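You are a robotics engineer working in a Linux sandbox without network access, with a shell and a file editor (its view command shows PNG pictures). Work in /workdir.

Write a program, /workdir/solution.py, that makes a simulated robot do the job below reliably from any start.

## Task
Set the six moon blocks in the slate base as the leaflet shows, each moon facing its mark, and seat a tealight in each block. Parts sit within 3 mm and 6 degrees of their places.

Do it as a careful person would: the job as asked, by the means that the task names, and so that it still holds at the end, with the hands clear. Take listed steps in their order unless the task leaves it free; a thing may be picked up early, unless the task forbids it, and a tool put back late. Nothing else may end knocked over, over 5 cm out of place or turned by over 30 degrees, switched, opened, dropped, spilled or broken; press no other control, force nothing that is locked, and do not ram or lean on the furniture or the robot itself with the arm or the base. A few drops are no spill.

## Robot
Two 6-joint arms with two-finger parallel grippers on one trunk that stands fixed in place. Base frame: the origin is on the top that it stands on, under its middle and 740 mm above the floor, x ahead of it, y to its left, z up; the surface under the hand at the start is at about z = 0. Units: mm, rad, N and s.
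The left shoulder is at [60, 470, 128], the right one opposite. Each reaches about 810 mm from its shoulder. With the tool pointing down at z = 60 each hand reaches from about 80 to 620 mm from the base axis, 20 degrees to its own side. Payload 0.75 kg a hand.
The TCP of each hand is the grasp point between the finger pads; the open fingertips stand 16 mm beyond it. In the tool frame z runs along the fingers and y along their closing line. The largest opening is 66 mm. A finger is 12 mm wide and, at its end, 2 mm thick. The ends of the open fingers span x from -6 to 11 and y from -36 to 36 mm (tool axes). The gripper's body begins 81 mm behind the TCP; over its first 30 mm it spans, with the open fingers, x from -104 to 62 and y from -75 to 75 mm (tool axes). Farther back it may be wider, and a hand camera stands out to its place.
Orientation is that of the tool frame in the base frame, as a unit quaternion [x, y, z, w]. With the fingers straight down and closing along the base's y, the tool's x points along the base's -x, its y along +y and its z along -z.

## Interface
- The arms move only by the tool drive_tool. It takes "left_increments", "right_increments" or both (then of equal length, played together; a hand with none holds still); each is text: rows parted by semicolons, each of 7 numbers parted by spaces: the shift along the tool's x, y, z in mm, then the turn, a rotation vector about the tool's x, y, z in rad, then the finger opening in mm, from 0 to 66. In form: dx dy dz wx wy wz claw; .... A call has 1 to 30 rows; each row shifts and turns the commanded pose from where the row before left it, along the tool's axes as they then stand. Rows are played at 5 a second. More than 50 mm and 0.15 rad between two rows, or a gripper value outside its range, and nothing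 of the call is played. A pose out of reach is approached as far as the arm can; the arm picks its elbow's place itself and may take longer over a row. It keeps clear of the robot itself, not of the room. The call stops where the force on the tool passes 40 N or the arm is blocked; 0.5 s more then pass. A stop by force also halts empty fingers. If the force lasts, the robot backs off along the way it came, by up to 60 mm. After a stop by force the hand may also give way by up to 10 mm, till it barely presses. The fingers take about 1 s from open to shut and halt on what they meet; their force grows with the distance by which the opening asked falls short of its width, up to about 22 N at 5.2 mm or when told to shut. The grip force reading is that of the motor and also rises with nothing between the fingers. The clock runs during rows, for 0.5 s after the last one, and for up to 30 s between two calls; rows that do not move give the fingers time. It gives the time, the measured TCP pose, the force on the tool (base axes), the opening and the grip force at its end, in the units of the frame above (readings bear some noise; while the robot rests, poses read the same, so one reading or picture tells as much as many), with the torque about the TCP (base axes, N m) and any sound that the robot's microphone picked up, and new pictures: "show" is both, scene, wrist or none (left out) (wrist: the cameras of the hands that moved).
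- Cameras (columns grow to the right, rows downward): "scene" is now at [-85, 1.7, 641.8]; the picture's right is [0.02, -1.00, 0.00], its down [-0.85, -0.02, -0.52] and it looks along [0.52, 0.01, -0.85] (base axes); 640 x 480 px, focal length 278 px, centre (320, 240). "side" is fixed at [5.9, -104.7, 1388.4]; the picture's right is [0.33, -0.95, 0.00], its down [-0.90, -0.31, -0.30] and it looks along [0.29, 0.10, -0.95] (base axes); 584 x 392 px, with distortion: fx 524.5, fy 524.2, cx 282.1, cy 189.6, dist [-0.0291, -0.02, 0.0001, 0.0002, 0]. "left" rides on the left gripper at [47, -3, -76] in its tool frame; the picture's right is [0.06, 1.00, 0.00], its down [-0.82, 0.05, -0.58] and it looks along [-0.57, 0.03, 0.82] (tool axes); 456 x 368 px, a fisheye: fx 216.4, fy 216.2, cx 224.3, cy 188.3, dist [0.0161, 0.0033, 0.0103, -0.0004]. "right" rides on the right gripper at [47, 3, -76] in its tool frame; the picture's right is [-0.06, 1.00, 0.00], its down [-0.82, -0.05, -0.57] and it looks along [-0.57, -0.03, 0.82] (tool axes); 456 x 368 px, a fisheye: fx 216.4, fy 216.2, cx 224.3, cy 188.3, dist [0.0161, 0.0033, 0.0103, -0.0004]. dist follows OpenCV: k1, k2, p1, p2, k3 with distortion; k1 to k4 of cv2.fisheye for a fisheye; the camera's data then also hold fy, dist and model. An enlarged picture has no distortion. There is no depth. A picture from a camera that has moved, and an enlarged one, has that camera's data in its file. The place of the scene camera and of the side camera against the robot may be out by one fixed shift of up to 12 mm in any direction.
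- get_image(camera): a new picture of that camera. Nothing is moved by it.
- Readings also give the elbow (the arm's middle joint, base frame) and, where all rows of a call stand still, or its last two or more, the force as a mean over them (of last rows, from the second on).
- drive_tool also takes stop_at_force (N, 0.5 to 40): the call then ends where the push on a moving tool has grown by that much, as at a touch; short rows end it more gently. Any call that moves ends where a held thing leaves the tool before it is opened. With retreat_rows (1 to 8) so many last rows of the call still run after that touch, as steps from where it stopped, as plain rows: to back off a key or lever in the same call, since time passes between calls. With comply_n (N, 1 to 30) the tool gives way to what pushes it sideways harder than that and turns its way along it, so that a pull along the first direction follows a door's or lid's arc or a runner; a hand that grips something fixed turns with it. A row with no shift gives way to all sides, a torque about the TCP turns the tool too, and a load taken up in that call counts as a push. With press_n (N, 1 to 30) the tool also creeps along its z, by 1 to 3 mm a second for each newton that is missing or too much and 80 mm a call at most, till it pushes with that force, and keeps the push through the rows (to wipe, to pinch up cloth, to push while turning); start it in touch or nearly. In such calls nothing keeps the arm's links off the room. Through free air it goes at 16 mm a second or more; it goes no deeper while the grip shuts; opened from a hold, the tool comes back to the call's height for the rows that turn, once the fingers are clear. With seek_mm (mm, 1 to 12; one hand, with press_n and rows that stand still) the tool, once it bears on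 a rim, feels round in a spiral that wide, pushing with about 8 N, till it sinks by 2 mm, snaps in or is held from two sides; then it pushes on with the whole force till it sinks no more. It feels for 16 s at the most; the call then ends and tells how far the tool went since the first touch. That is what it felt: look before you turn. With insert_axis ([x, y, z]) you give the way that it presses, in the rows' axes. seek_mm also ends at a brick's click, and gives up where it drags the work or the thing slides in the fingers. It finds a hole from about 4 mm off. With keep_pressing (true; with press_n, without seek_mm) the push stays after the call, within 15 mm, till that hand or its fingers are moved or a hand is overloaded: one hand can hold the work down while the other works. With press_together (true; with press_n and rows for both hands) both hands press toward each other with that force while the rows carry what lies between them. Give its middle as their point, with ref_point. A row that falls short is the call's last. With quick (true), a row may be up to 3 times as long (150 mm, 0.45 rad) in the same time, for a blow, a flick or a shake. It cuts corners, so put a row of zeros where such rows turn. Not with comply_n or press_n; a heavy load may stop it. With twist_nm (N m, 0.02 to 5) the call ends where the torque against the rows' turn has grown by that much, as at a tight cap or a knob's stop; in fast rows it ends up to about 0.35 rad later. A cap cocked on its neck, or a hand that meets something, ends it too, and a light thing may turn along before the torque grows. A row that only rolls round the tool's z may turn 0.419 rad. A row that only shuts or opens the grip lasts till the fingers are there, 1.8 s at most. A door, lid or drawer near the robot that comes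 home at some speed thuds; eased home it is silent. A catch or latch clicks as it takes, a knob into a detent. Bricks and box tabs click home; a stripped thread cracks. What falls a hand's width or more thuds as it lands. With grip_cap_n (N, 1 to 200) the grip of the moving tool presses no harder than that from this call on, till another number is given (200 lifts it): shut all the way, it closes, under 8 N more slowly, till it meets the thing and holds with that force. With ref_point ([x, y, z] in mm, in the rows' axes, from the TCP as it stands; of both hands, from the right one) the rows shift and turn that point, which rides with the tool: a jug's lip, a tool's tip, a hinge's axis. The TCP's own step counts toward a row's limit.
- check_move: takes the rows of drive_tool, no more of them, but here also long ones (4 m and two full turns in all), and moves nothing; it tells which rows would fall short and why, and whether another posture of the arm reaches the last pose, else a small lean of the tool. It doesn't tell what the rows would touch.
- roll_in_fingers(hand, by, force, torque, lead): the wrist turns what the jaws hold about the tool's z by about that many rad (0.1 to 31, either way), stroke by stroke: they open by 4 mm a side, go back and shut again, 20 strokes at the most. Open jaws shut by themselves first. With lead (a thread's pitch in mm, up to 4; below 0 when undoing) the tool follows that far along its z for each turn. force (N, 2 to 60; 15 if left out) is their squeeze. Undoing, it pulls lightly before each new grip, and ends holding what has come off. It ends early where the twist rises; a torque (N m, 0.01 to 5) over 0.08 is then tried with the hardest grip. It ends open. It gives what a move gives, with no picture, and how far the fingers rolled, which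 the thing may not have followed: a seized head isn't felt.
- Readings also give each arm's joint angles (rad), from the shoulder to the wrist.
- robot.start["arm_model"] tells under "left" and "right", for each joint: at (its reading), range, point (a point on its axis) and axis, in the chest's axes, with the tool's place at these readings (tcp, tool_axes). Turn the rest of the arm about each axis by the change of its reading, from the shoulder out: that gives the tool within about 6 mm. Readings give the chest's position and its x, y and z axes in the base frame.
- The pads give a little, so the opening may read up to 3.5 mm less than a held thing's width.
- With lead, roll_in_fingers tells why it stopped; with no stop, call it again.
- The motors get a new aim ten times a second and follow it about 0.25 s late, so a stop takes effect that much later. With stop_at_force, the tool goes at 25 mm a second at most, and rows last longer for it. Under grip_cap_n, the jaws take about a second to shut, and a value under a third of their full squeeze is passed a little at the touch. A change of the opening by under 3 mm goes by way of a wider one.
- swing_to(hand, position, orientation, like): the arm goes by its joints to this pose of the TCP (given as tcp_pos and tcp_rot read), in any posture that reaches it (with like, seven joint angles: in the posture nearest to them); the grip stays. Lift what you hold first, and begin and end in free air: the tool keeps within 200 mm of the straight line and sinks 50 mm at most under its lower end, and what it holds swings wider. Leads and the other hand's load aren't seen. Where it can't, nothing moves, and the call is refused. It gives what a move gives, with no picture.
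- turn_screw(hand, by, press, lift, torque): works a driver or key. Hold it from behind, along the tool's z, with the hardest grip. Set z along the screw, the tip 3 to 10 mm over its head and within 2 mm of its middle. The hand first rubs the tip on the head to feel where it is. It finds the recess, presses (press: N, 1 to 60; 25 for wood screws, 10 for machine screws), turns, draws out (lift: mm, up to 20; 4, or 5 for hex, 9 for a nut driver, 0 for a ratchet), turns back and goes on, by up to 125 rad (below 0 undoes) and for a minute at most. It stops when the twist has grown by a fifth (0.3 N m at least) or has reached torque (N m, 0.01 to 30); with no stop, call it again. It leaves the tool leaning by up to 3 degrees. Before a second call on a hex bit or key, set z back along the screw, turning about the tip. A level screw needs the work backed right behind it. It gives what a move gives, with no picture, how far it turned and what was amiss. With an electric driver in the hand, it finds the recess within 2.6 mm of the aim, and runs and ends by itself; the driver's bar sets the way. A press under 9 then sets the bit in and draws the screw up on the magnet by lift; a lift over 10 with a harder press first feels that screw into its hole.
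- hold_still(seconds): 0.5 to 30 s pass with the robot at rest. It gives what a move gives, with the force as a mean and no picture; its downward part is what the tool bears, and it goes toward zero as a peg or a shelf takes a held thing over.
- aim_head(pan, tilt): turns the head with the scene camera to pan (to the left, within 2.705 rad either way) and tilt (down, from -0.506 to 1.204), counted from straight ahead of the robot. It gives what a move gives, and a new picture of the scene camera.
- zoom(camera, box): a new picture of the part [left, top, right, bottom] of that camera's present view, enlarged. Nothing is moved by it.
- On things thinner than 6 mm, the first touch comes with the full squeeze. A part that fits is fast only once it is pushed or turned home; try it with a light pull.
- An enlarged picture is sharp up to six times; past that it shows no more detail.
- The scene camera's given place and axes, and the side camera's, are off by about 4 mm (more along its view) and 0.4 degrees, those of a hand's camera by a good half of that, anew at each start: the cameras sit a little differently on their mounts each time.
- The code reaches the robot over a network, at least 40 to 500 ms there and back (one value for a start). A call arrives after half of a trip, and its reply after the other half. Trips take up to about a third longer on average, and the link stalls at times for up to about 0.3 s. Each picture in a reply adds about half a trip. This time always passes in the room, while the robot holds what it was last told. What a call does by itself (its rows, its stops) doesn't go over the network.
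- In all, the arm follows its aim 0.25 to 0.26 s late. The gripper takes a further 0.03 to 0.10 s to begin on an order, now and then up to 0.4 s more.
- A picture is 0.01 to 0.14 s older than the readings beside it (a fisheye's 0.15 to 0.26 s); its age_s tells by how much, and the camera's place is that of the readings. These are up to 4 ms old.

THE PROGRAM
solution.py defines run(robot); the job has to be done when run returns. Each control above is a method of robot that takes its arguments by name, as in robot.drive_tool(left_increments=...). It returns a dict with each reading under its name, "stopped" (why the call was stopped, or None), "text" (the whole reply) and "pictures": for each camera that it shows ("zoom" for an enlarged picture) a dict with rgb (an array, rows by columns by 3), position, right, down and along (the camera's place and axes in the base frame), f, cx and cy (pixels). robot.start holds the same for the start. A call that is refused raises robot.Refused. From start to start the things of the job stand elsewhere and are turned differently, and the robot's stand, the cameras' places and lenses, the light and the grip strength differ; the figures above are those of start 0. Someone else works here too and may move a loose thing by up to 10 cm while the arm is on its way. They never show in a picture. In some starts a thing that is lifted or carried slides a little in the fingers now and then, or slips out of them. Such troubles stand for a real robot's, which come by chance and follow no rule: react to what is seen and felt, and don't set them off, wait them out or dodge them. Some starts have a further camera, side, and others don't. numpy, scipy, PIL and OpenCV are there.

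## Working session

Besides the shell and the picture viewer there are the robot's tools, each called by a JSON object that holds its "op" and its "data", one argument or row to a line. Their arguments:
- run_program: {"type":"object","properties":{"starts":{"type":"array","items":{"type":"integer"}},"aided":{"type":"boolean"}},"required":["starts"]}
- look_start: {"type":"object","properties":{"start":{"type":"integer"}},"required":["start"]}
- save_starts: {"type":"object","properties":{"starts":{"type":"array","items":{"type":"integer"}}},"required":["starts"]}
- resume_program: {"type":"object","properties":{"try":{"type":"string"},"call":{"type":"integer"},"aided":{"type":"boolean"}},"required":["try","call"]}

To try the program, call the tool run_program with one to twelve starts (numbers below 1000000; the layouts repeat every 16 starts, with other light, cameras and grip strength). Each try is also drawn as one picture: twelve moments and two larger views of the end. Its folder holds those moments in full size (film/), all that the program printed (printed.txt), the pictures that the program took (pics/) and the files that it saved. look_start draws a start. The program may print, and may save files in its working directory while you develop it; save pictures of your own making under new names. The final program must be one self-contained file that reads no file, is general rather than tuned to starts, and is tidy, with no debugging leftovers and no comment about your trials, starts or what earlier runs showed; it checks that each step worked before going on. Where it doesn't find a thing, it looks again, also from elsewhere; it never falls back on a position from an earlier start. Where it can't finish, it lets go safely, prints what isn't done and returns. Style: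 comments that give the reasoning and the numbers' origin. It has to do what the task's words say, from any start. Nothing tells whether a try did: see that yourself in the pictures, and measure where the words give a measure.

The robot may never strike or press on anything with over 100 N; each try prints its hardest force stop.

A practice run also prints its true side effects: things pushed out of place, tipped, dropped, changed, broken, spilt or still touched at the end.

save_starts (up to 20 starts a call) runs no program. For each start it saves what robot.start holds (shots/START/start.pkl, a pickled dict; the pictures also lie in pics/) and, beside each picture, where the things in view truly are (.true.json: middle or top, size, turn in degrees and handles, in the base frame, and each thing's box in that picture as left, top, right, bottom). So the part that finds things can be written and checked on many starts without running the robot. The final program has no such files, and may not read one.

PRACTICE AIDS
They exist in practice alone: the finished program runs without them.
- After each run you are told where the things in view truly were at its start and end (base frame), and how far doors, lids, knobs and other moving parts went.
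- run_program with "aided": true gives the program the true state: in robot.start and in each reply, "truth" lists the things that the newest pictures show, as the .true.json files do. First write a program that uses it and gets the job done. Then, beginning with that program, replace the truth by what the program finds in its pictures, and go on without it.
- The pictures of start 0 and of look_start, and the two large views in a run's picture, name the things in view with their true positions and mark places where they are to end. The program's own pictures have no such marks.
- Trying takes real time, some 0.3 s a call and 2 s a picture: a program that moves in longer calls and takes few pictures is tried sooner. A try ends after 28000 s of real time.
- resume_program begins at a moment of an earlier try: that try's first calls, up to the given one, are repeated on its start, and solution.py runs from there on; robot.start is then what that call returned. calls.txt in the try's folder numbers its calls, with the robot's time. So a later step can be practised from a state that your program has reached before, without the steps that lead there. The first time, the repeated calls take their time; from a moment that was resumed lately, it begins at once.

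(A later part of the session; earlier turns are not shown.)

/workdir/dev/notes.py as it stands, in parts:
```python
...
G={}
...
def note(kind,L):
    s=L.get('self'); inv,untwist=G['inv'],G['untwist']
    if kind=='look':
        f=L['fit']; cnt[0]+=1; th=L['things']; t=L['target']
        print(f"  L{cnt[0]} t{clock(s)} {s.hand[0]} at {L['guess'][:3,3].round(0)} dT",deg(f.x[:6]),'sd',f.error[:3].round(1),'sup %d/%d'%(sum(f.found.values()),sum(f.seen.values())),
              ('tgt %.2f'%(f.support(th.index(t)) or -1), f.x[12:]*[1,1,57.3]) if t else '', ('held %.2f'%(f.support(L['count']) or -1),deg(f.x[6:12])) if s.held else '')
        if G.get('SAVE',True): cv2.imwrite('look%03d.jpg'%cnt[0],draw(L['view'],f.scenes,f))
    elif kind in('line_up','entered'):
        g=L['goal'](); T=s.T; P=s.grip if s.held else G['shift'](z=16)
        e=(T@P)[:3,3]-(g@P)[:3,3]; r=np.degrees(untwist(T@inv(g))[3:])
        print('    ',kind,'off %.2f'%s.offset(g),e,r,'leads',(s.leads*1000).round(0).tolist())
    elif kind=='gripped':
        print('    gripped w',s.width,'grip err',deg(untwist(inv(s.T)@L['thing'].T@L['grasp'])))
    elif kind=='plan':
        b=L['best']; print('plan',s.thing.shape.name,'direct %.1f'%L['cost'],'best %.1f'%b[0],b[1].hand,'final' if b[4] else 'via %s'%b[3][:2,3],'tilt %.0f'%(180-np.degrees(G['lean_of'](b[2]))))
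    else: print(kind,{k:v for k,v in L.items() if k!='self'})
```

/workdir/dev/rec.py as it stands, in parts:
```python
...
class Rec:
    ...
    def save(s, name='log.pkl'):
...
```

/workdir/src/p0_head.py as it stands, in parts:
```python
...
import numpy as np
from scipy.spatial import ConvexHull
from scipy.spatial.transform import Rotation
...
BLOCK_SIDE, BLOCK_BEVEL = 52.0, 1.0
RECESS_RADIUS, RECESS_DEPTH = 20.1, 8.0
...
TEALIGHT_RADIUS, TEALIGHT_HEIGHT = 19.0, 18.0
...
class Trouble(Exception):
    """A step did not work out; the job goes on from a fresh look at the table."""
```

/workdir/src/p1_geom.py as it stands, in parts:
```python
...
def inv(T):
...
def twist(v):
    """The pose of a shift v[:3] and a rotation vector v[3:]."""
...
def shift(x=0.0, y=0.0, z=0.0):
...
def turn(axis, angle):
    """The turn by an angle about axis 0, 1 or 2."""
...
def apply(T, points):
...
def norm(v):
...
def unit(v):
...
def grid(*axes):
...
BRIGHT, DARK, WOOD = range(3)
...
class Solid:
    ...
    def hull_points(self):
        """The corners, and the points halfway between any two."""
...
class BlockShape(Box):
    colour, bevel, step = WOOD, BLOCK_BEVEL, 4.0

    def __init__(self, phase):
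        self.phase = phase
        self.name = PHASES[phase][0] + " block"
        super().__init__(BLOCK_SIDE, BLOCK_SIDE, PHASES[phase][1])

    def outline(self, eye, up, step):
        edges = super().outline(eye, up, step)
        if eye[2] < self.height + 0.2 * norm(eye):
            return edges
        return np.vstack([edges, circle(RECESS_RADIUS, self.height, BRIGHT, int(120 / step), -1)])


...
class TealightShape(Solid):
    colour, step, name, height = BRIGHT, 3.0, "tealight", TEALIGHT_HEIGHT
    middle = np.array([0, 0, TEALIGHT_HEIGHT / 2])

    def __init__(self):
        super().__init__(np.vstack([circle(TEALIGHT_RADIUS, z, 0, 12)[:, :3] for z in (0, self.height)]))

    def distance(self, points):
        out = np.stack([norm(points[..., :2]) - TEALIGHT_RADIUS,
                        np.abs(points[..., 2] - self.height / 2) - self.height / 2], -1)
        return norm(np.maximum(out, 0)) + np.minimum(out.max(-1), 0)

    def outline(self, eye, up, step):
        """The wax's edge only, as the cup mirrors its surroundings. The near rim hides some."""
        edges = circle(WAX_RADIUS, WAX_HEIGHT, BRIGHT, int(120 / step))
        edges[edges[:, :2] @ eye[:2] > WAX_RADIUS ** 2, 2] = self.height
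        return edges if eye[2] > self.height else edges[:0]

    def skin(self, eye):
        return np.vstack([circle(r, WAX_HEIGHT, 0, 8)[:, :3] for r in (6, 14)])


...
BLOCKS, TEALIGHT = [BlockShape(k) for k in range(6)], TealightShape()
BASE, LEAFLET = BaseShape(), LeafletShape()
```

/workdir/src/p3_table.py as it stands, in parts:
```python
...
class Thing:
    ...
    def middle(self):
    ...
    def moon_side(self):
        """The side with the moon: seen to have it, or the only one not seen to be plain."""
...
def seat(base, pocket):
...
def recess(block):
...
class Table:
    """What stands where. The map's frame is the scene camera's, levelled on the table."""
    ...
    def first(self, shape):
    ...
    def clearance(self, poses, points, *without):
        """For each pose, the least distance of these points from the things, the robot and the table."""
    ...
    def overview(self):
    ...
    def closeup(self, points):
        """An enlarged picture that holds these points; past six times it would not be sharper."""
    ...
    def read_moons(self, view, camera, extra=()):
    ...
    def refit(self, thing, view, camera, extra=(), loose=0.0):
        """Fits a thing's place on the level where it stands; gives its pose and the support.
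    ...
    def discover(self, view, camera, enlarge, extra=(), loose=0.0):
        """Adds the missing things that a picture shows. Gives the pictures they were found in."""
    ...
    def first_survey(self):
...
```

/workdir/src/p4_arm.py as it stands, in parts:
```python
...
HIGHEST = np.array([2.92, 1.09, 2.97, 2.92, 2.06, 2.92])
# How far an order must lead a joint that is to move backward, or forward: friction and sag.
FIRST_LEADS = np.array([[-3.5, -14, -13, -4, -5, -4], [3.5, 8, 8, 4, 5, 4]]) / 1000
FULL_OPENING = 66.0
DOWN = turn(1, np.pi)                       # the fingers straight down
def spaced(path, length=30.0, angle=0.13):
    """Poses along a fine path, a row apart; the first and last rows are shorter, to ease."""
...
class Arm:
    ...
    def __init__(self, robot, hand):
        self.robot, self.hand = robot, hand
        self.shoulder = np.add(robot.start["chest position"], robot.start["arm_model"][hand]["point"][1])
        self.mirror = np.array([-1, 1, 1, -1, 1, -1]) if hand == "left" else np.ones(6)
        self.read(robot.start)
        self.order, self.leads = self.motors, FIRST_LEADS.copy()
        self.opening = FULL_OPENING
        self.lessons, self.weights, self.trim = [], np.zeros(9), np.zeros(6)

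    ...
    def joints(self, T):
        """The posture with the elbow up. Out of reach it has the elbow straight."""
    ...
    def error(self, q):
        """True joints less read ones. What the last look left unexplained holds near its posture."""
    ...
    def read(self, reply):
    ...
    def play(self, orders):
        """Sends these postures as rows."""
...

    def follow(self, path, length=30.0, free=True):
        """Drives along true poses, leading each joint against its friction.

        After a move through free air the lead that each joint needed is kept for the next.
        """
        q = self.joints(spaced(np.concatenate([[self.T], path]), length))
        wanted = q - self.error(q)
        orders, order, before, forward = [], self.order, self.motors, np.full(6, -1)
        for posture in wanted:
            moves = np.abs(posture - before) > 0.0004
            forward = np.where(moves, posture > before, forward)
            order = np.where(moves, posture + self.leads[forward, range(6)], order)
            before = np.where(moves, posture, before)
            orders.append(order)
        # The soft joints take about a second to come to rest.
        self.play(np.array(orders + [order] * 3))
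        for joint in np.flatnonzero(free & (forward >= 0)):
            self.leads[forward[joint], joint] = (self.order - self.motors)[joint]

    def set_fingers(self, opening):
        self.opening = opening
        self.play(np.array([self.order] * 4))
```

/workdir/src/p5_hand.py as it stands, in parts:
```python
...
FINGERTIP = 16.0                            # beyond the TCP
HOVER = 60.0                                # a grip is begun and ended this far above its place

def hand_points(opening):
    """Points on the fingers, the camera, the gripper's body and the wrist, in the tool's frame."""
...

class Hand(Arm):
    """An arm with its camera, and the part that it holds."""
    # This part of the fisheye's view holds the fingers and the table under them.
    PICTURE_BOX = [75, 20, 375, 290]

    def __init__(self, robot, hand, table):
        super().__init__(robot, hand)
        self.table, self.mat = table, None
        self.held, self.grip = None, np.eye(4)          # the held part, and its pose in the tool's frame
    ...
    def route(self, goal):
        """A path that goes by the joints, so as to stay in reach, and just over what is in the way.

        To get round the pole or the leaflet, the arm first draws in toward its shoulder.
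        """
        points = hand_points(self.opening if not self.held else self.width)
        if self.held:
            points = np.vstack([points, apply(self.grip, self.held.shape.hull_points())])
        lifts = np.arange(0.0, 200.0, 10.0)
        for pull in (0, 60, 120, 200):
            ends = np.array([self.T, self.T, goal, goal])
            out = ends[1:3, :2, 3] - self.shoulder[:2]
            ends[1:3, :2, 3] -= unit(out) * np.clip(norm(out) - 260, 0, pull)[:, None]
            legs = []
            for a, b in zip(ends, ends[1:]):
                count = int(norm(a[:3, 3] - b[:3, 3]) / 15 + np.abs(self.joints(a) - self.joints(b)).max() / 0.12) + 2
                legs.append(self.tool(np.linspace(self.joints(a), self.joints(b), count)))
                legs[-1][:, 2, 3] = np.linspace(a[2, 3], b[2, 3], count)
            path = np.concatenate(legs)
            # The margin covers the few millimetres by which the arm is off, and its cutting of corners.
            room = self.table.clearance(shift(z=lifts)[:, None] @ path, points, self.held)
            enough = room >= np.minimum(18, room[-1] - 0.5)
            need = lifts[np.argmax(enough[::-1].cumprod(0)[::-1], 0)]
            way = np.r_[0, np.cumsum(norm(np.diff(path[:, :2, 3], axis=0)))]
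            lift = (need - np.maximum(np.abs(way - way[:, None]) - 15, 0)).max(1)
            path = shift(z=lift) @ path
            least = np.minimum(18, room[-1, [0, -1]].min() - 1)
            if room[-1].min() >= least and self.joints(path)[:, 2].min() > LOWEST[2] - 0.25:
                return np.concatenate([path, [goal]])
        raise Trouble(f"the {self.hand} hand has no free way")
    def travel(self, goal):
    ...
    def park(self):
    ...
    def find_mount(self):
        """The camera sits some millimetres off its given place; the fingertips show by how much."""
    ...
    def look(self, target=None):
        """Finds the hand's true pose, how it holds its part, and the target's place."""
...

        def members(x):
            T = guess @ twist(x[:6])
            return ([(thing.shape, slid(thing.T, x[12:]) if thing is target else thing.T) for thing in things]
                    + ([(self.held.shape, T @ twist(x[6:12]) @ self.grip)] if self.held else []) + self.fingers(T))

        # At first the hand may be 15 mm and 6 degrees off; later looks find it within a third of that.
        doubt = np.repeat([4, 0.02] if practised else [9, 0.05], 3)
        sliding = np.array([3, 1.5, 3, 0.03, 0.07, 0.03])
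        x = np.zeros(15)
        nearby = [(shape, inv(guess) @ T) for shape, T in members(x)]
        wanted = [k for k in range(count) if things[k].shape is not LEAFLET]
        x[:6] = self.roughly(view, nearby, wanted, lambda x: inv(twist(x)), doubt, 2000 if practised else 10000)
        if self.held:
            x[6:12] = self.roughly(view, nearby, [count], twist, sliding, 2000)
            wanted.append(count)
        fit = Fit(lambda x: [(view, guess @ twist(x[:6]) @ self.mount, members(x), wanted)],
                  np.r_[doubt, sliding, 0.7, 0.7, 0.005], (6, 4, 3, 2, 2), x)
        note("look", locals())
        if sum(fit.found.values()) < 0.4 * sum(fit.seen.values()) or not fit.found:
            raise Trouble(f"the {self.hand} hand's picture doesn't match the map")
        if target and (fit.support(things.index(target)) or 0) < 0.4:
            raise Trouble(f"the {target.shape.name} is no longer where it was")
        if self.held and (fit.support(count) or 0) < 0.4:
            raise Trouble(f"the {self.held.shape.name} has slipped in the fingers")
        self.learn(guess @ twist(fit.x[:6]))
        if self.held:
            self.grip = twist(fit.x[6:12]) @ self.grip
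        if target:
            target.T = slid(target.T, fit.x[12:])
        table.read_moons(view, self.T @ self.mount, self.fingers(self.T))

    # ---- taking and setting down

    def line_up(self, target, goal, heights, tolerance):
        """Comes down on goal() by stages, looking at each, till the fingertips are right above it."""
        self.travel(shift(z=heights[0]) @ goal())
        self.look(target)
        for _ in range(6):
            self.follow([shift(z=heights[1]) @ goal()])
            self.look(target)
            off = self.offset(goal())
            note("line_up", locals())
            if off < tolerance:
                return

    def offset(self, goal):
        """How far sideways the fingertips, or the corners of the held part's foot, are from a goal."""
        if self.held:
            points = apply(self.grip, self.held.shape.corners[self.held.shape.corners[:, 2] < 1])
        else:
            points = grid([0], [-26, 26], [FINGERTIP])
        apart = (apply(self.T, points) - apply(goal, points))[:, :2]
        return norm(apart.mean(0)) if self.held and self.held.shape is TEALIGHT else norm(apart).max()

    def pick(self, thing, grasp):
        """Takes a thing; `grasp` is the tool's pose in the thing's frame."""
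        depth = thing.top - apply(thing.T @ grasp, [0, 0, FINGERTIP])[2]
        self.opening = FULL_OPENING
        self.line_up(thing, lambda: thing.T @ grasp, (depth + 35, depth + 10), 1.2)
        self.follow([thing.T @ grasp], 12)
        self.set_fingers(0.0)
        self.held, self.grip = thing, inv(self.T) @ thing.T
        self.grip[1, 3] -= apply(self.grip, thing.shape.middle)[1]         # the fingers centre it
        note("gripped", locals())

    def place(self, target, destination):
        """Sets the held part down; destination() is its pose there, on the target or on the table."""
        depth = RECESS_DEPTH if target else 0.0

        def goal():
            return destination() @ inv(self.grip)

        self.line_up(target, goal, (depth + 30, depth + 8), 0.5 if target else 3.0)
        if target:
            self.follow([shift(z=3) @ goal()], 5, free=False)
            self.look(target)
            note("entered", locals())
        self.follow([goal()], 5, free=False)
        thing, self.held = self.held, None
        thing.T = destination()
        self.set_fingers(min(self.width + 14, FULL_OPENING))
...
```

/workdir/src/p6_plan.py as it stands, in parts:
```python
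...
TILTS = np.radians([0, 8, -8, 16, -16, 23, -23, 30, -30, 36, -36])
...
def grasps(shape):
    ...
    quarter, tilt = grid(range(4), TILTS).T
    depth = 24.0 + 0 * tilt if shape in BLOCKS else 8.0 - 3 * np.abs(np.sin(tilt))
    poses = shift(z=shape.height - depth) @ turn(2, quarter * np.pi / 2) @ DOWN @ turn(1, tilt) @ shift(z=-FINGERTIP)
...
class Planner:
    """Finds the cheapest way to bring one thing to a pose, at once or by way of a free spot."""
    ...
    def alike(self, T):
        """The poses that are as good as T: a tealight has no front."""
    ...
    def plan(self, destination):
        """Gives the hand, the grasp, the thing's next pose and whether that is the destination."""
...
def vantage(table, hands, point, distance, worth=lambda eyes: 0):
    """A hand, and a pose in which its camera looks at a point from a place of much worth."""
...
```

View /tmp/a.png

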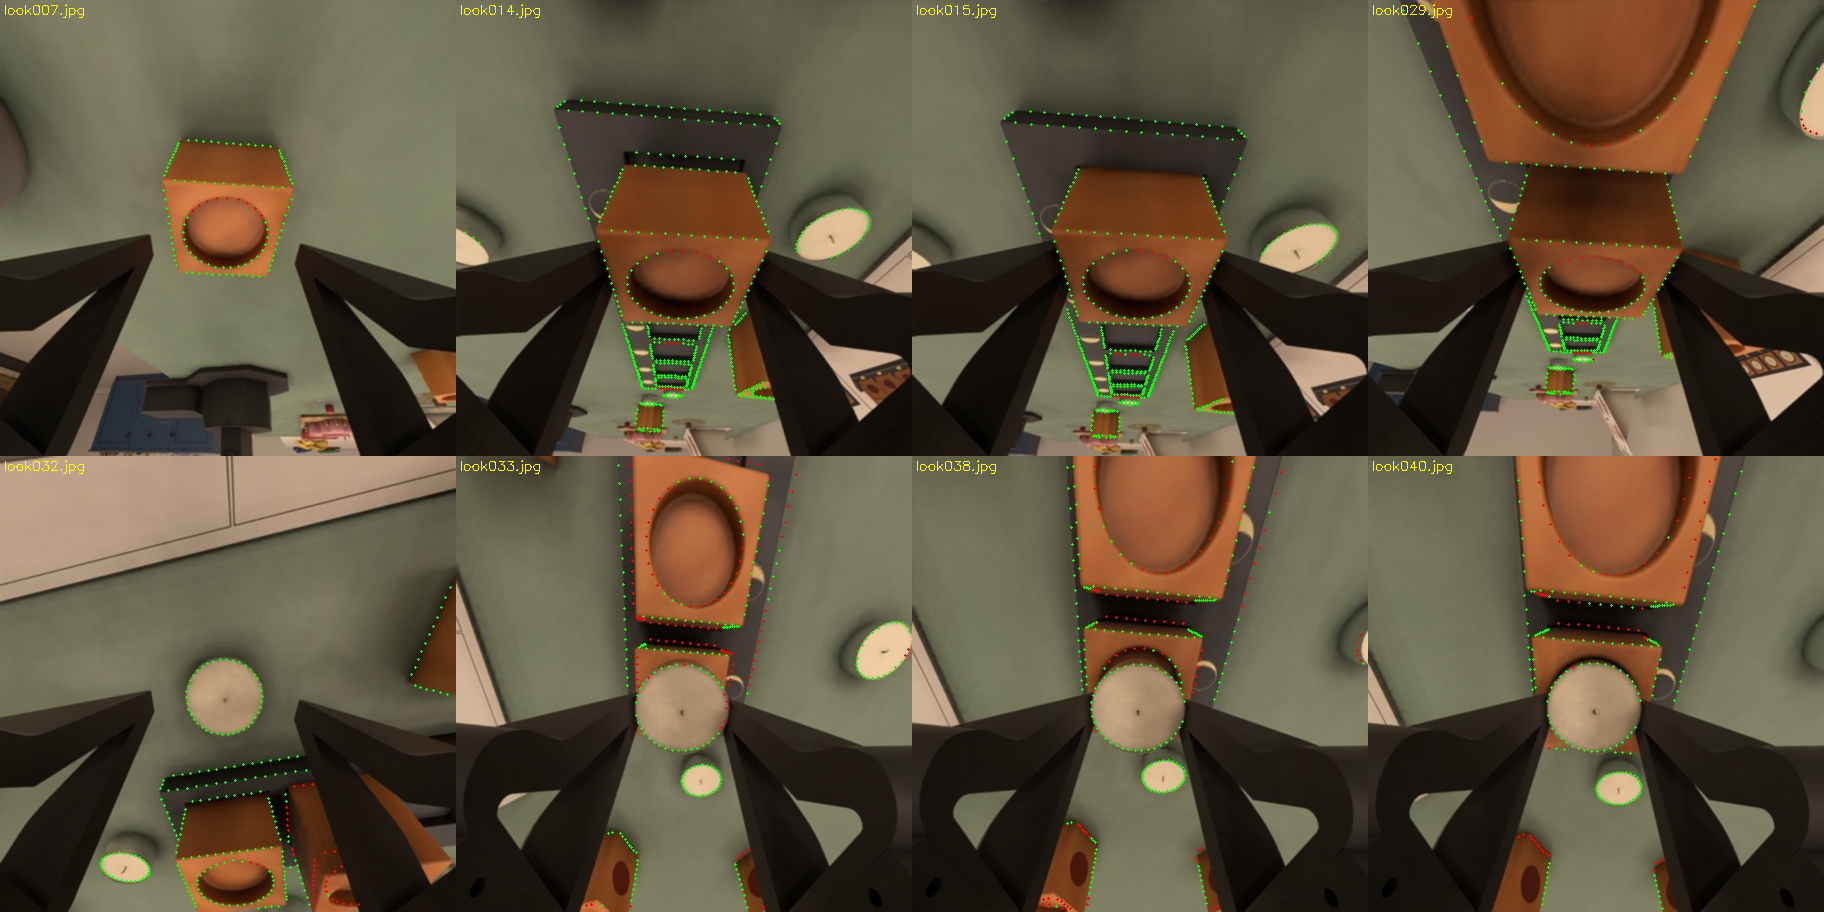

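```bash
cd /workdir; python3 - <<'E'
p='/workdir/src/p4_arm.py'; s=open(p).read()
s=s.replace('''# How far an order must lead a joint that is to move backward, or forward: friction and sag.
FIRST_LEADS = np.array([[-3.5, -14, -13, -4, -5, -4], [3.5, 8, 8, 4, 5, 4]]) / 1000
''','''# How far an order has to lead each joint before it moves, as measured by small steps to and fro.
FRICTION = np.array([2.5, 10, 8, 3, 3.5, 3]) / 1000
''')
s=s.replace('''        self.order, self.leads = self.motors, FIRST_LEADS.copy()
''','''        # The last posture ordered, the way each joint last moved, and the order's lead apart from friction.
        self.order, self.sense, self.sag = self.motors, np.zeros(6), np.zeros(6)
''')
i=s.index('    def follow(self'); j=s.index('    def set_fingers')
s=s[:i]+'''    def follow(self, path, length=30.0, touching=False):
        """Drives along true poses in rows of this length, leading each joint against its friction."""
        q = self.joints(spaced(np.concatenate([[self.T], path]), length))
        orders, turning_point = [], self.motors
        for posture in q - self.error(q):
            ahead = posture - turning_point
            moves = (ahead * self.sense > 0) | (np.abs(ahead) > 0.0015)
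            self.sense = np.where(moves, np.sign(ahead), self.sense)
            turning_point = np.where(moves, posture, turning_point)
            orders.append(posture + self.sag + self.sense * FRICTION)
        # The soft joints take about a second to come to rest.
        self.play(np.array(orders + orders[-1:] * 2))
        if not touching:
            self.sag = self.order - self.motors - self.sense * FRICTION

    def swung(self, T, angle):
        """T as a turn of the waist would carry it."""
        return shift(*self.shoulder) @ turn(2, angle) @ shift(*-self.shoulder) @ T

'''+s[j:]
open(p,'w').write(s)

p='/workdir/src/p5_hand.py'; s=open(p).read()
i=s.index('    # ---- taking and setting down')
s=s[:i]+'''    # ---- taking and setting down

    def body(self):
        """Points on the hand and on what it holds, in the tool's frame."""
        if not self.held:
            return hand_points(self.opening)
        return np.vstack([hand_points(self.width), apply(self.grip, self.held.shape.hull_points())])

    def arrive(self, target, goal, height):
        """Goes to at least this height above goal(), well clear of everything, and looks."""
        heights = height + np.arange(0.0, 100.0, 5.0)
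        room = self.table.clearance(shift(z=heights) @ goal(), self.body(), self.held)
        above = shift(z=heights[np.argmax(room >= min(MARGIN, room.max()))]) @ goal()
        self.follow(np.concatenate([self.route(self.swung(shift(z=20) @ above, -0.02)), [self.swung(above, -0.006)]]))
        self.look(target)

    def line_up(self, target, goal, height):
        """Comes down to this height above goal() and looks, till little is left to correct.

        A joint that turns round has play and friction to take up, which costs 1 to 3 mm. So the
        hand only sinks, and the waist stops about 1 mm short and always finishes the same way.
        """
        for _ in range(5):
            above = self.swung(shift(z=height) @ goal(), -0.002)
            start = shift(z=max(self.T[2, 3] - above[2, 3], 18)) @ self.swung(above, -0.012)
            self.follow([start, above], 10)
            self.look(target)
            off = np.abs(apply(self.T, self.feet()) - apply(self.swung(goal(), -0.002), self.feet()))[:, :2].max()
            note("line_up", locals())
            if off < 1.6:
                return

    def feet(self):
        """What has to find its way in, in the tool's frame: the held part's foot, or the fingertips."""
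        if not self.held:
            return grid([0], [-20, 20], [FINGERTIP])
        half = BLOCK_SIDE / 2 if self.held.shape in BLOCKS else 0
        return apply(self.grip, grid([-half, half], [-half, half], [0]))

    def sink(self, goal):
        """The last way down. The hand isn't turned any more, and the rest is corrected at once."""
        way = (apply(goal, self.feet()) - apply(self.T, self.feet())).mean(0)
        self.follow([shift(*way[:2], -3) @ self.T, shift(*way) @ self.T], 5, touching=True)

    def pick(self, thing, grasp):
        """Takes a thing; `grasp` is the tool's pose in the thing's frame."""
        def goal():
            return thing.T @ grasp

        depth = thing.top - apply(goal(), [0, 0, FINGERTIP])[2]
        self.opening = FULL_OPENING
        self.arrive(thing, goal, depth + 30)
        self.line_up(thing, goal, depth + 8)
        self.sink(goal())
        self.set_fingers(0.0)
        self.held, self.grip = thing, inv(self.T) @ thing.T
        note("gripped", locals())
        self.grip[1, 3] -= apply(self.grip, thing.shape.middle)[1]         # the fingers centre it
        self.first_grip = self.grip
        if not -5 < self.width - thing.shape.width < 3:
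            raise Trouble(f"the fingers didn't close on the {thing.shape.name}")

    def place(self, target, destination):
        """Sets the held part down; destination() is its pose there, in the target or on the table."""
        def goal():
            return destination() @ inv(self.grip)

        depth = RECESS_DEPTH if target else 0.0
        self.arrive(target, goal, depth + 25)
        for attempt in range(6):
            self.line_up(target, goal, depth + 8)
            self.sink(goal())
            self.look(target)
            height = (self.T @ self.grip - destination())[2, 3]
            note("entered", locals())
            if height < 4.0:
                break
        else:
            raise Trouble(f"the {self.held.shape.name} won't go in")
        if height > 1.5:
            self.follow([shift(z=-height) @ self.T], 5, touching=True)
        self.held.T = destination()
        self.let_go()

    def let_go(self):
        self.set_fingers(FULL_OPENING)
        self.held = None
        self.follow([shift(z=45) @ self.T], 15)


'''
s=s.replace('''        points = hand_points(self.opening if not self.held else self.width)
        if self.held:
            points = np.vstack([points, apply(self.grip, self.held.shape.hull_points())])
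        lifts =''','''        points, lifts = self.body(),''')
s=s.replace('''            # The margin covers the few millimetres by which the arm is off, and its cutting of corners.
''','')
s=s.replace("np.minimum(18, room","np.minimum(MARGIN, room")
s=s.replace('''HOVER = 60.0 ''','''MARGIN = 20.0                               # covers the arm's errors and its cutting of corners
HOVER = 60.0 ''')
s=s.replace("sliding = np.array([3, 1.5, 3, 0.03, 0.07, 0.03])","""sliding = np.array([3, 1.5, 3, 0.03, 0.07, 0.03])
        if self.held and self.held.shape is TEALIGHT:
            sliding[3:] = 0.003""")
s=s.replace("T @ twist(x[6:12]) @ self.grip)","T @ slipped(x[6:12]) @ self.grip)")
s=s.replace("[count], twist, sliding","[count], slipped, sliding")
s=s.replace("self.grip = twist(fit.x[6:12]) @ self.grip","self.grip = slipped(fit.x[6:12]) @ self.grip")
s=s.replace('''class Hand(Arm):''','''def slipped(v):
    """A held part's shift and turn about the fingertips, where they pinch it."""
    return shift(z=FINGERTIP) @ twist(v) @ shift(z=-FINGERTIP)


class Hand(Arm):''')
open(p,'w').write(s)

p='/workdir/src/p1_geom.py'; s=open(p).read()
s=s.replace("colour, bevel, step = WOOD, BLOCK_BEVEL, 4.0","colour, bevel, step, width = WOOD, BLOCK_BEVEL, 4.0, BLOCK_SIDE")
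s=s.replace('''"tealight", TEALIGHT_HEIGHT
''','''"tealight", TEALIGHT_HEIGHT
    width = 2 * TEALIGHT_RADIUS
''')
open(p,'w').write(s)

p='/workdir/src/p3_table.py'; s=open(p).read()
s=s.rstrip()+'''

    def survey(self, *doubtful):
        """Checks every thing against a new picture, and finds those that are elsewhere now."""
        view, close = self.overview(), {}
        camera = self.camera(view)
        for thing in [thing for thing in self.things if thing.shape is not LEAFLET]:
            T, support = self.refit(thing, view, camera)
            moved = norm(apply(T, thing.shape.corners) - apply(thing.T, thing.shape.corners)).max()
            note("check", locals())
            if thing in doubtful or (support is not None and (support < 0.6 or moved > 3)):
                close[thing] = self.closeup(apply(thing.T, thing.shape.corners))
                T, support = self.refit(thing, close[thing], self.camera(close[thing]))
                note("closeup", locals())
                if support is not None and support > 0.65:
                    thing.T = T
                elif support is not None:
                    self.things.remove(thing)
        for picture in list(close.values()) + [picture for picture, _ in self.discover(view, camera, True)]:
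            self.read_moons(picture, self.camera(picture))


'''
open(p,'w').write(s)

p='/workdir/src/p6_plan.py'; s=open(p).read()
s=s.replace("8.0 - 3 * np.abs(np.sin(tilt))","9.0 - 3 * np.abs(np.sin(tilt))")
open(p,'w').write(s)

p='/workdir/dev/notes.py'; s=open(p).read()
s=s.replace("""print('    ',kind,'off %.2f'%s.offset(g),e,r,'leads',(s.leads*1000).round(0).tolist())""","""print('    ',kind,'off %.2f'%L.get('off',L.get('height')),e,r,'sag',(s.sag*1000).round(0).tolist(),'F',s.robot.last[s.hand+'_contact_force'])""")
s=s.replace("""    else: print(kind""","""    elif kind in ('check','closeup'):
        sup=L['support']; th=L['thing']
        if kind=='closeup' or sup is None or sup<.75 or L['moved']>1.5: print('  ',kind,th.shape.name,th.middle.round(0),'sup',sup and round(sup,2),(L['T']-th.T)[:2,3],'%.1f'%np.degrees(G['yaw_of'](L['T']@inv(th.T))))
    else: print(kind""")
open(p,'w').write(s)
E
cat > src/p7_job.py <<'E'
# ---------------------------------------------------------------- the job

def apart(thing, T):
    """How far a thing's corners are from where they would be at the pose T; a tealight may be turned."""
    points = thing.shape.corners if thing.shape in BLOCKS else [[0, 0, 0], [0, 0, thing.shape.height]]
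    return norm(apply(thing.T, points) - apply(T, points)).max()


class Job:
    def __init__(self, robot):
        shoulders = [np.add(robot.start["chest position"], robot.start["arm_model"][hand]["point"][1])
                     for hand in ("left", "right")]
        self.table = Table(robot, shoulders)
        self.hands = [Hand(robot, hand, self.table) for hand in ("left", "right")]

    def prepare(self):
        """Maps the table. Then two looks at the base show each arm the errors of its readings."""
        self.clear_the_view()
        self.table.first_survey()
        base = self.table.first(BASE)
        for hand in self.hands:
            f = hand.find_mount()
            note("mount", dict(x=f.x))
            ends = sorted((seat(base, pocket)[:3, 3] for pocket in (0, 5)), key=lambda end: norm(end - hand.shoulder))
            for point in ends[0], base.middle:
                hand.travel(vantage(self.table, [hand], point, 280)[1])
                hand.look()
            hand.park()

    def clear_the_view(self, *but):
        for hand in self.hands:
            if hand not in but:
                hand.park()

    # ---- what is done

    def block_is_set(self, pocket):
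        base, block = self.table.first(BASE), self.table.first(BLOCKS[pocket])
        return bool(base and block and block.moon_side() is not None
                    and apart(block, seat(base, pocket) @ turn(2, -block.moon_side() * np.pi / 2)) < 3.5)

    def tealight_in(self, block):
        return next((tealight for tealight in self.table.tealights if apart(tealight, recess(block)) < 3.0), None)

    def undone(self):
        blocks = [self.table.first(shape) for shape in BLOCKS]
        return ([f"the {shape.name} is not set" for k, shape in enumerate(BLOCKS) if not self.block_is_set(k)]
                + [f"the {shape.name} has no tealight" for shape, block in zip(BLOCKS, blocks)
                   if not (block and self.tealight_in(block))])

    # ---- single steps

    def find_moon(self, block):
        """Looks with a hand's camera at the sides that have not been seen."""
        for _ in range(3):
            unseen = np.array([(block.T @ turn(2, side * np.pi / 2))[:3, 1] * -1
                               for side in range(4) if block.moon[side] > -0.45])

            def worth(eyes):
                return 5 * np.clip(unit(eyes - block.middle) @ unseen.T - 0.2, 0, 0.3).sum(1) / 0.3

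            hand, T = vantage(self.table, self.hands, block.middle, 220, worth)
            self.clear_the_view(hand)
            hand.travel(T)
            hand.look(block)
            note("peek", dict(moon=block.moon))
            if block.moon_side() is not None:
                return

    def move(self, thing, target, destination):
        hand, grasp, end, final = Planner(self.table, self.hands, thing).plan(destination)
        self.clear_the_view(hand)
        hand.pick(thing, grasp)
        relative = inv(target.T) @ end
        if final:
            hand.place(target, lambda: target.T @ relative)
        else:
            hand.place(None, lambda: end)
        hand.park()
        self.table.survey(thing)

    def step(self):
        table, base = self.table, self.table.first(BASE)
        for pocket, shape in enumerate(BLOCKS):
            if not self.block_is_set(pocket):
                block = table.first(shape)
                if block.moon_side() is None:
                    return self.find_moon(block)
                return self.move(block, base, seat(base, pocket) @ turn(2, -block.moon_side() * np.pi / 2))
        blocks = [table.first(shape) for shape in BLOCKS]
        loose = [tealight for tealight in table.tealights if tealight not in map(self.tealight_in, blocks)]
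        empty = [block for block in blocks if not self.tealight_in(block)]
        planners = [Planner(table, self.hands, tealight) for tealight in loose]
        takes = [planner.costs(planner.alike(planner.thing.T)).reshape(-1, 2, 4, len(TILTS)).min((0, 2)) for planner in planners]
        gives = [planners[0].costs(planners[0].alike(recess(block))).reshape(-1, 2, 4, len(TILTS)).min((0, 2)) for block in empty]
        costs = np.array([[min((take + give).min(), 8.0) for give in gives] for take in takes])
        k, j = min(zip(*linear_sum_assignment(costs)), key=lambda pair: pair[1])
        self.move(loose[k], empty[j], recess(empty[j]))

    def recover(self):
        for hand in self.hands:
            if hand.held and hand.width < 20:
                hand.held = None
            if hand.held:
                raise RuntimeError("holding")
            hand.let_go() if hand.T[2, 3] < 200 else None
            hand.park()
        self.table.survey()

    def work(self):
        self.prepare()
        troubles = 0
        while self.undone() and troubles < 6:
            try:
                self.step()
            except Trouble as trouble:
                print(trouble)
                troubles += 1
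                self.recover()
        self.clear_the_view()
        print("; ".join(self.undone()) or "All six blocks are set, each with its tealight.")


def run(robot):
    Job(robot).work()
E
sed -i 's/^from scipy.spatial import ConvexHull/from scipy.optimize import linear_sum_assignment\nfrom scipy.spatial import ConvexHull/' src/p0_head.py
cat > dev/x_full.py <<'E'
import sys, time, traceback; sys.path.insert(0,'/workdir/dev')
from rec import Rec, compare
import notes; notes.G=globals(); note=notes.note
run0=run
def run(robot):
    import builtins
    rb=Rec(robot); t0=time.time(); f=open('notes.txt','w'); p0=builtins.print
    def p(*a,**k): p0(*a,**k,file=f,flush=True)
    def both(*a,**k): p0(*a,**k); p('###',*a,**k)
    notes.print=p; globals()['print']=both
    try: run0(rb)
    except Exception: both(traceback.format_exc()[-700:])
    finally: rb.save()
    both('real %.0f cpu %.0f'%(time.time()-t0,time.process_time()))
E
python3 dev/build.py dev/x_full.py; python3 -c "import ast;ast.parse(open('/workdir/solution.py').read())"
```

```text
1366 lines
```

{"op": "run_program", "data": {
  "starts": [0,1],
  "aided": true
}}

```text
start 0: the program ran to its end; ended at 193 s after 105 calls; force stops 0; side effects: moon block is still touched; picture: runs/010_start0/film.png
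truly, at the start (base frame, mm): slate base middle [427.0, 55.0, 8.0], turned -91.0 degrees; thin crescent moon block middle [139.0, -78.0, 23.0], turned -108.0 degrees; wide crescent moon block middle [485.0, 343.0, 26.0], turned 5.0 degrees; half moon block middle [375.0, -384.0, 29.0], turned 30.0 degrees; gibbous moon block middle [315.0, 438.0, 32.0], turned 54.0 degrees; nearly full moon block middle [528.0, 71.0, 35.0], turned -15.0 degrees; full moon block middle [511.0, 423.0, 38.0], turned -64.0 degrees; unlit tealight middle [412.0, 302.0, 9.0], turned 89.0 degrees; unlit tealight middle [294.0, 184.0, 9.0], turned -78.0 degrees; unlit tealight middle [524.0, 203.0, 9.0], turned -52.0 degrees; unlit tealight middle [434.0, -190.0, 9.0], turned 124.0 degrees; unlit tealight middle [379.0, -277.0, 9.0], turned -166.0 degrees; unlit tealight middle [309.0, 32.0, 9.0], turned -36.0 degrees; leaflet middle [680.0, 121.0, 133.0], turned -90.0 degrees
truly, at the end (base frame, mm): slate base middle [427.0, 55.0, 8.0], turned -91.0 degrees; thin crescent moon block middle [436.0, 215.0, 31.0], turned -91.0 degrees; wide crescent moon block middle [435.0, 150.0, 34.0], turned -91.0 degrees; half moon block middle [435.0, 89.0, 45.0], turned -91.0 degrees; gibbous moon block middle [315.0, 438.0, 32.0], turned 54.0 degrees; nearly full moon block middle [528.0, 71.0, 35.0], turned -15.0 degrees; full moon block middle [511.0, 423.0, 38.0], turned -64.0 degrees; unlit tealight middle [412.0, 302.0, 9.0], turned 89.0 degrees; unlit tealight middle [294.0, 184.0, 9.0], turned -78.0 degrees; unlit tealight middle [524.0, 203.0, 9.0], turned -52.0 degrees; unlit tealight middle [434.0, -190.0, 9.0], turned 124.0 degrees; unlit tealight middle [379.0, -277.0, 9.0],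 turned -166.0 degrees; unlit tealight middle [309.0, 32.0, 9.0], turned -36.0 degrees; leaflet middle [680.0, 121.0, 133.0], turned -90.0 degrees; top dome middle [265.0, 800.0, 23.0], turned -90.0 degrees; tent spire middle [345.0, 800.0, 34.0], turned -90.0 degrees
the half moon block won't go in
 hand.place(target, lambda: target.T @ relative)
    ~~~~~~~~~~^^^^^^^^^^^^^^^^^^^^^^^^^^^^^^^^^^^^^
  File "solution.py", line 1136, in place
    raise Trouble(f"the {self.held.shape.name} won't go in")
<run_path>.Trouble: the half moon block won't go in

During handling of the above exception, another exception occurred:

Traceback (most recent call last):
  File "solution.py", line 1379, in run
    try: run0(rb)
         ~~~~^^^^
  File "solution.py", line 1366, in run
    Job(robot).work()
    ~~~~~~~~~~~~~~~^^
  File "solution.py", line 1360, in work
    self.recover()
    ~~~~~~~~~~~~^^
  File "solution.py", line 1346, in recover
    raise RuntimeError("holding")
RuntimeError: holding

real 255 cpu 45

start 1: the program ran to its end; ended at 686 s after 464 calls; force stops 0; side effects: none; picture: runs/010_start1/film.png
truly, at the start (base frame, mm): slate base middle [336.0, -4.0, 8.0], turned -90.0 degrees; thin crescent moon block middle [223.0, -361.0, 23.0], turned -114.0 degrees; wide crescent moon block middle [198.0, 360.0, 26.0], turned 33.0 degrees; half moon block middle [113.0, -238.0, 29.0], turned 49.0 degrees; gibbous moon block middle [172.0, 264.0, 32.0], turned 91.0 degrees; nearly full moon block middle [464.0, -204.0, 35.0], turned -111.0 degrees; full moon block middle [462.0, 218.0, 38.0], turned 12.0 degrees; unlit tealight middle [174.0, -84.0, 9.0], turned 17.0 degrees; unlit tealight middle [292.0, 268.0, 9.0], turned 164.0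 degrees; unlit tealight middle [456.0, 102.0, 9.0], turned 78.0 degrees; unlit tealight middle [180.0, 86.0, 9.0], turned 13.0 degrees; unlit tealight middle [319.0, -360.0, 9.0], turned -59.0 degrees; unlit tealight middle [247.0, -159.0, 9.0], turned 0.0 degrees; leaflet middle [629.0, -30.0, 133.0], turned -90.0 degrees
truly, at the end (base frame, mm): slate base middle [336.0, -4.0, 8.0], turned -90.0 degrees; thin crescent moon block middle [343.0, 156.0, 31.0], turned 180.0 degrees; wide crescent moon block middle [198.0, 360.0, 26.0], turned 33.0 degrees; half moon block middle [113.0, -238.0, 29.0], turned 49.0 degrees; gibbous moon block middle [172.0, 264.0, 32.0], turned 91.0 degrees; nearly full moon block middle [464.0, -204.0, 35.0], turned -111.0 degrees; full moon block middle [462.0, 218.0, 38.0], turned 12.0 degrees; unlit tealight middle [174.0, -84.0, 9.0], turned 17.0 degrees; unlit tealight middle [292.0, 268.0, 9.0], turned 164.0 degrees; unlit tealight middle [456.0, 102.0, 9.0], turned 78.0 degrees; unlit tealight middle [180.0, 86.0, 9.0], turned 13.0 degrees; unlit tealight middle [319.0, -360.0, 9.0], turned -59.0 degrees; unlit tealight middle [247.0, -159.0, 9.0], turned 0.0 degrees; tent spire middle [295.0, 700.0, 34.0], turned -90.0 degrees
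 T = vantage(self.table, self.hands, block.middle, 220, worth)
              ~~~~~~~^^^^^^^^^^^^^^^^^^^^^^^^^^^^^^^^^^^^^^^^^^^^^^^^^^
  File "solution.py", line 1235, in vantage
    costs = hand.strain(tools) + tilt ** 2 - worth(cameras[:, :3, 3]) + 0.1 * np.abs(hand.joints(tools)[:, 5])
                                             ~~~~~^^^^^^^^^^^^^^^^^^^
  File "solution.py", line 1301, in worth
    return 5 * np.clip(unit(eyes - block.middle) @ unseen.T - 0.2, 0, 0.3).sum(1) / 0.3
                       ~~~~~~~~~~~~~~~~~~~~~~~~~~^~~~~~~~~~
ValueError: matmul: Input operand 1 has a mismatch in its core dimension 0, with gufunc signature (n?,k),(k,m?)->(n?,m?) (size 0 is different from 3)

real 889 cpu 191
```

```bash
cd /workdir; ls runs
```

```text
002_start0
003_start0
004_start0
005_start0
006_start0
007_start0
008_start0
009_start0
010_start0
010_start1
```

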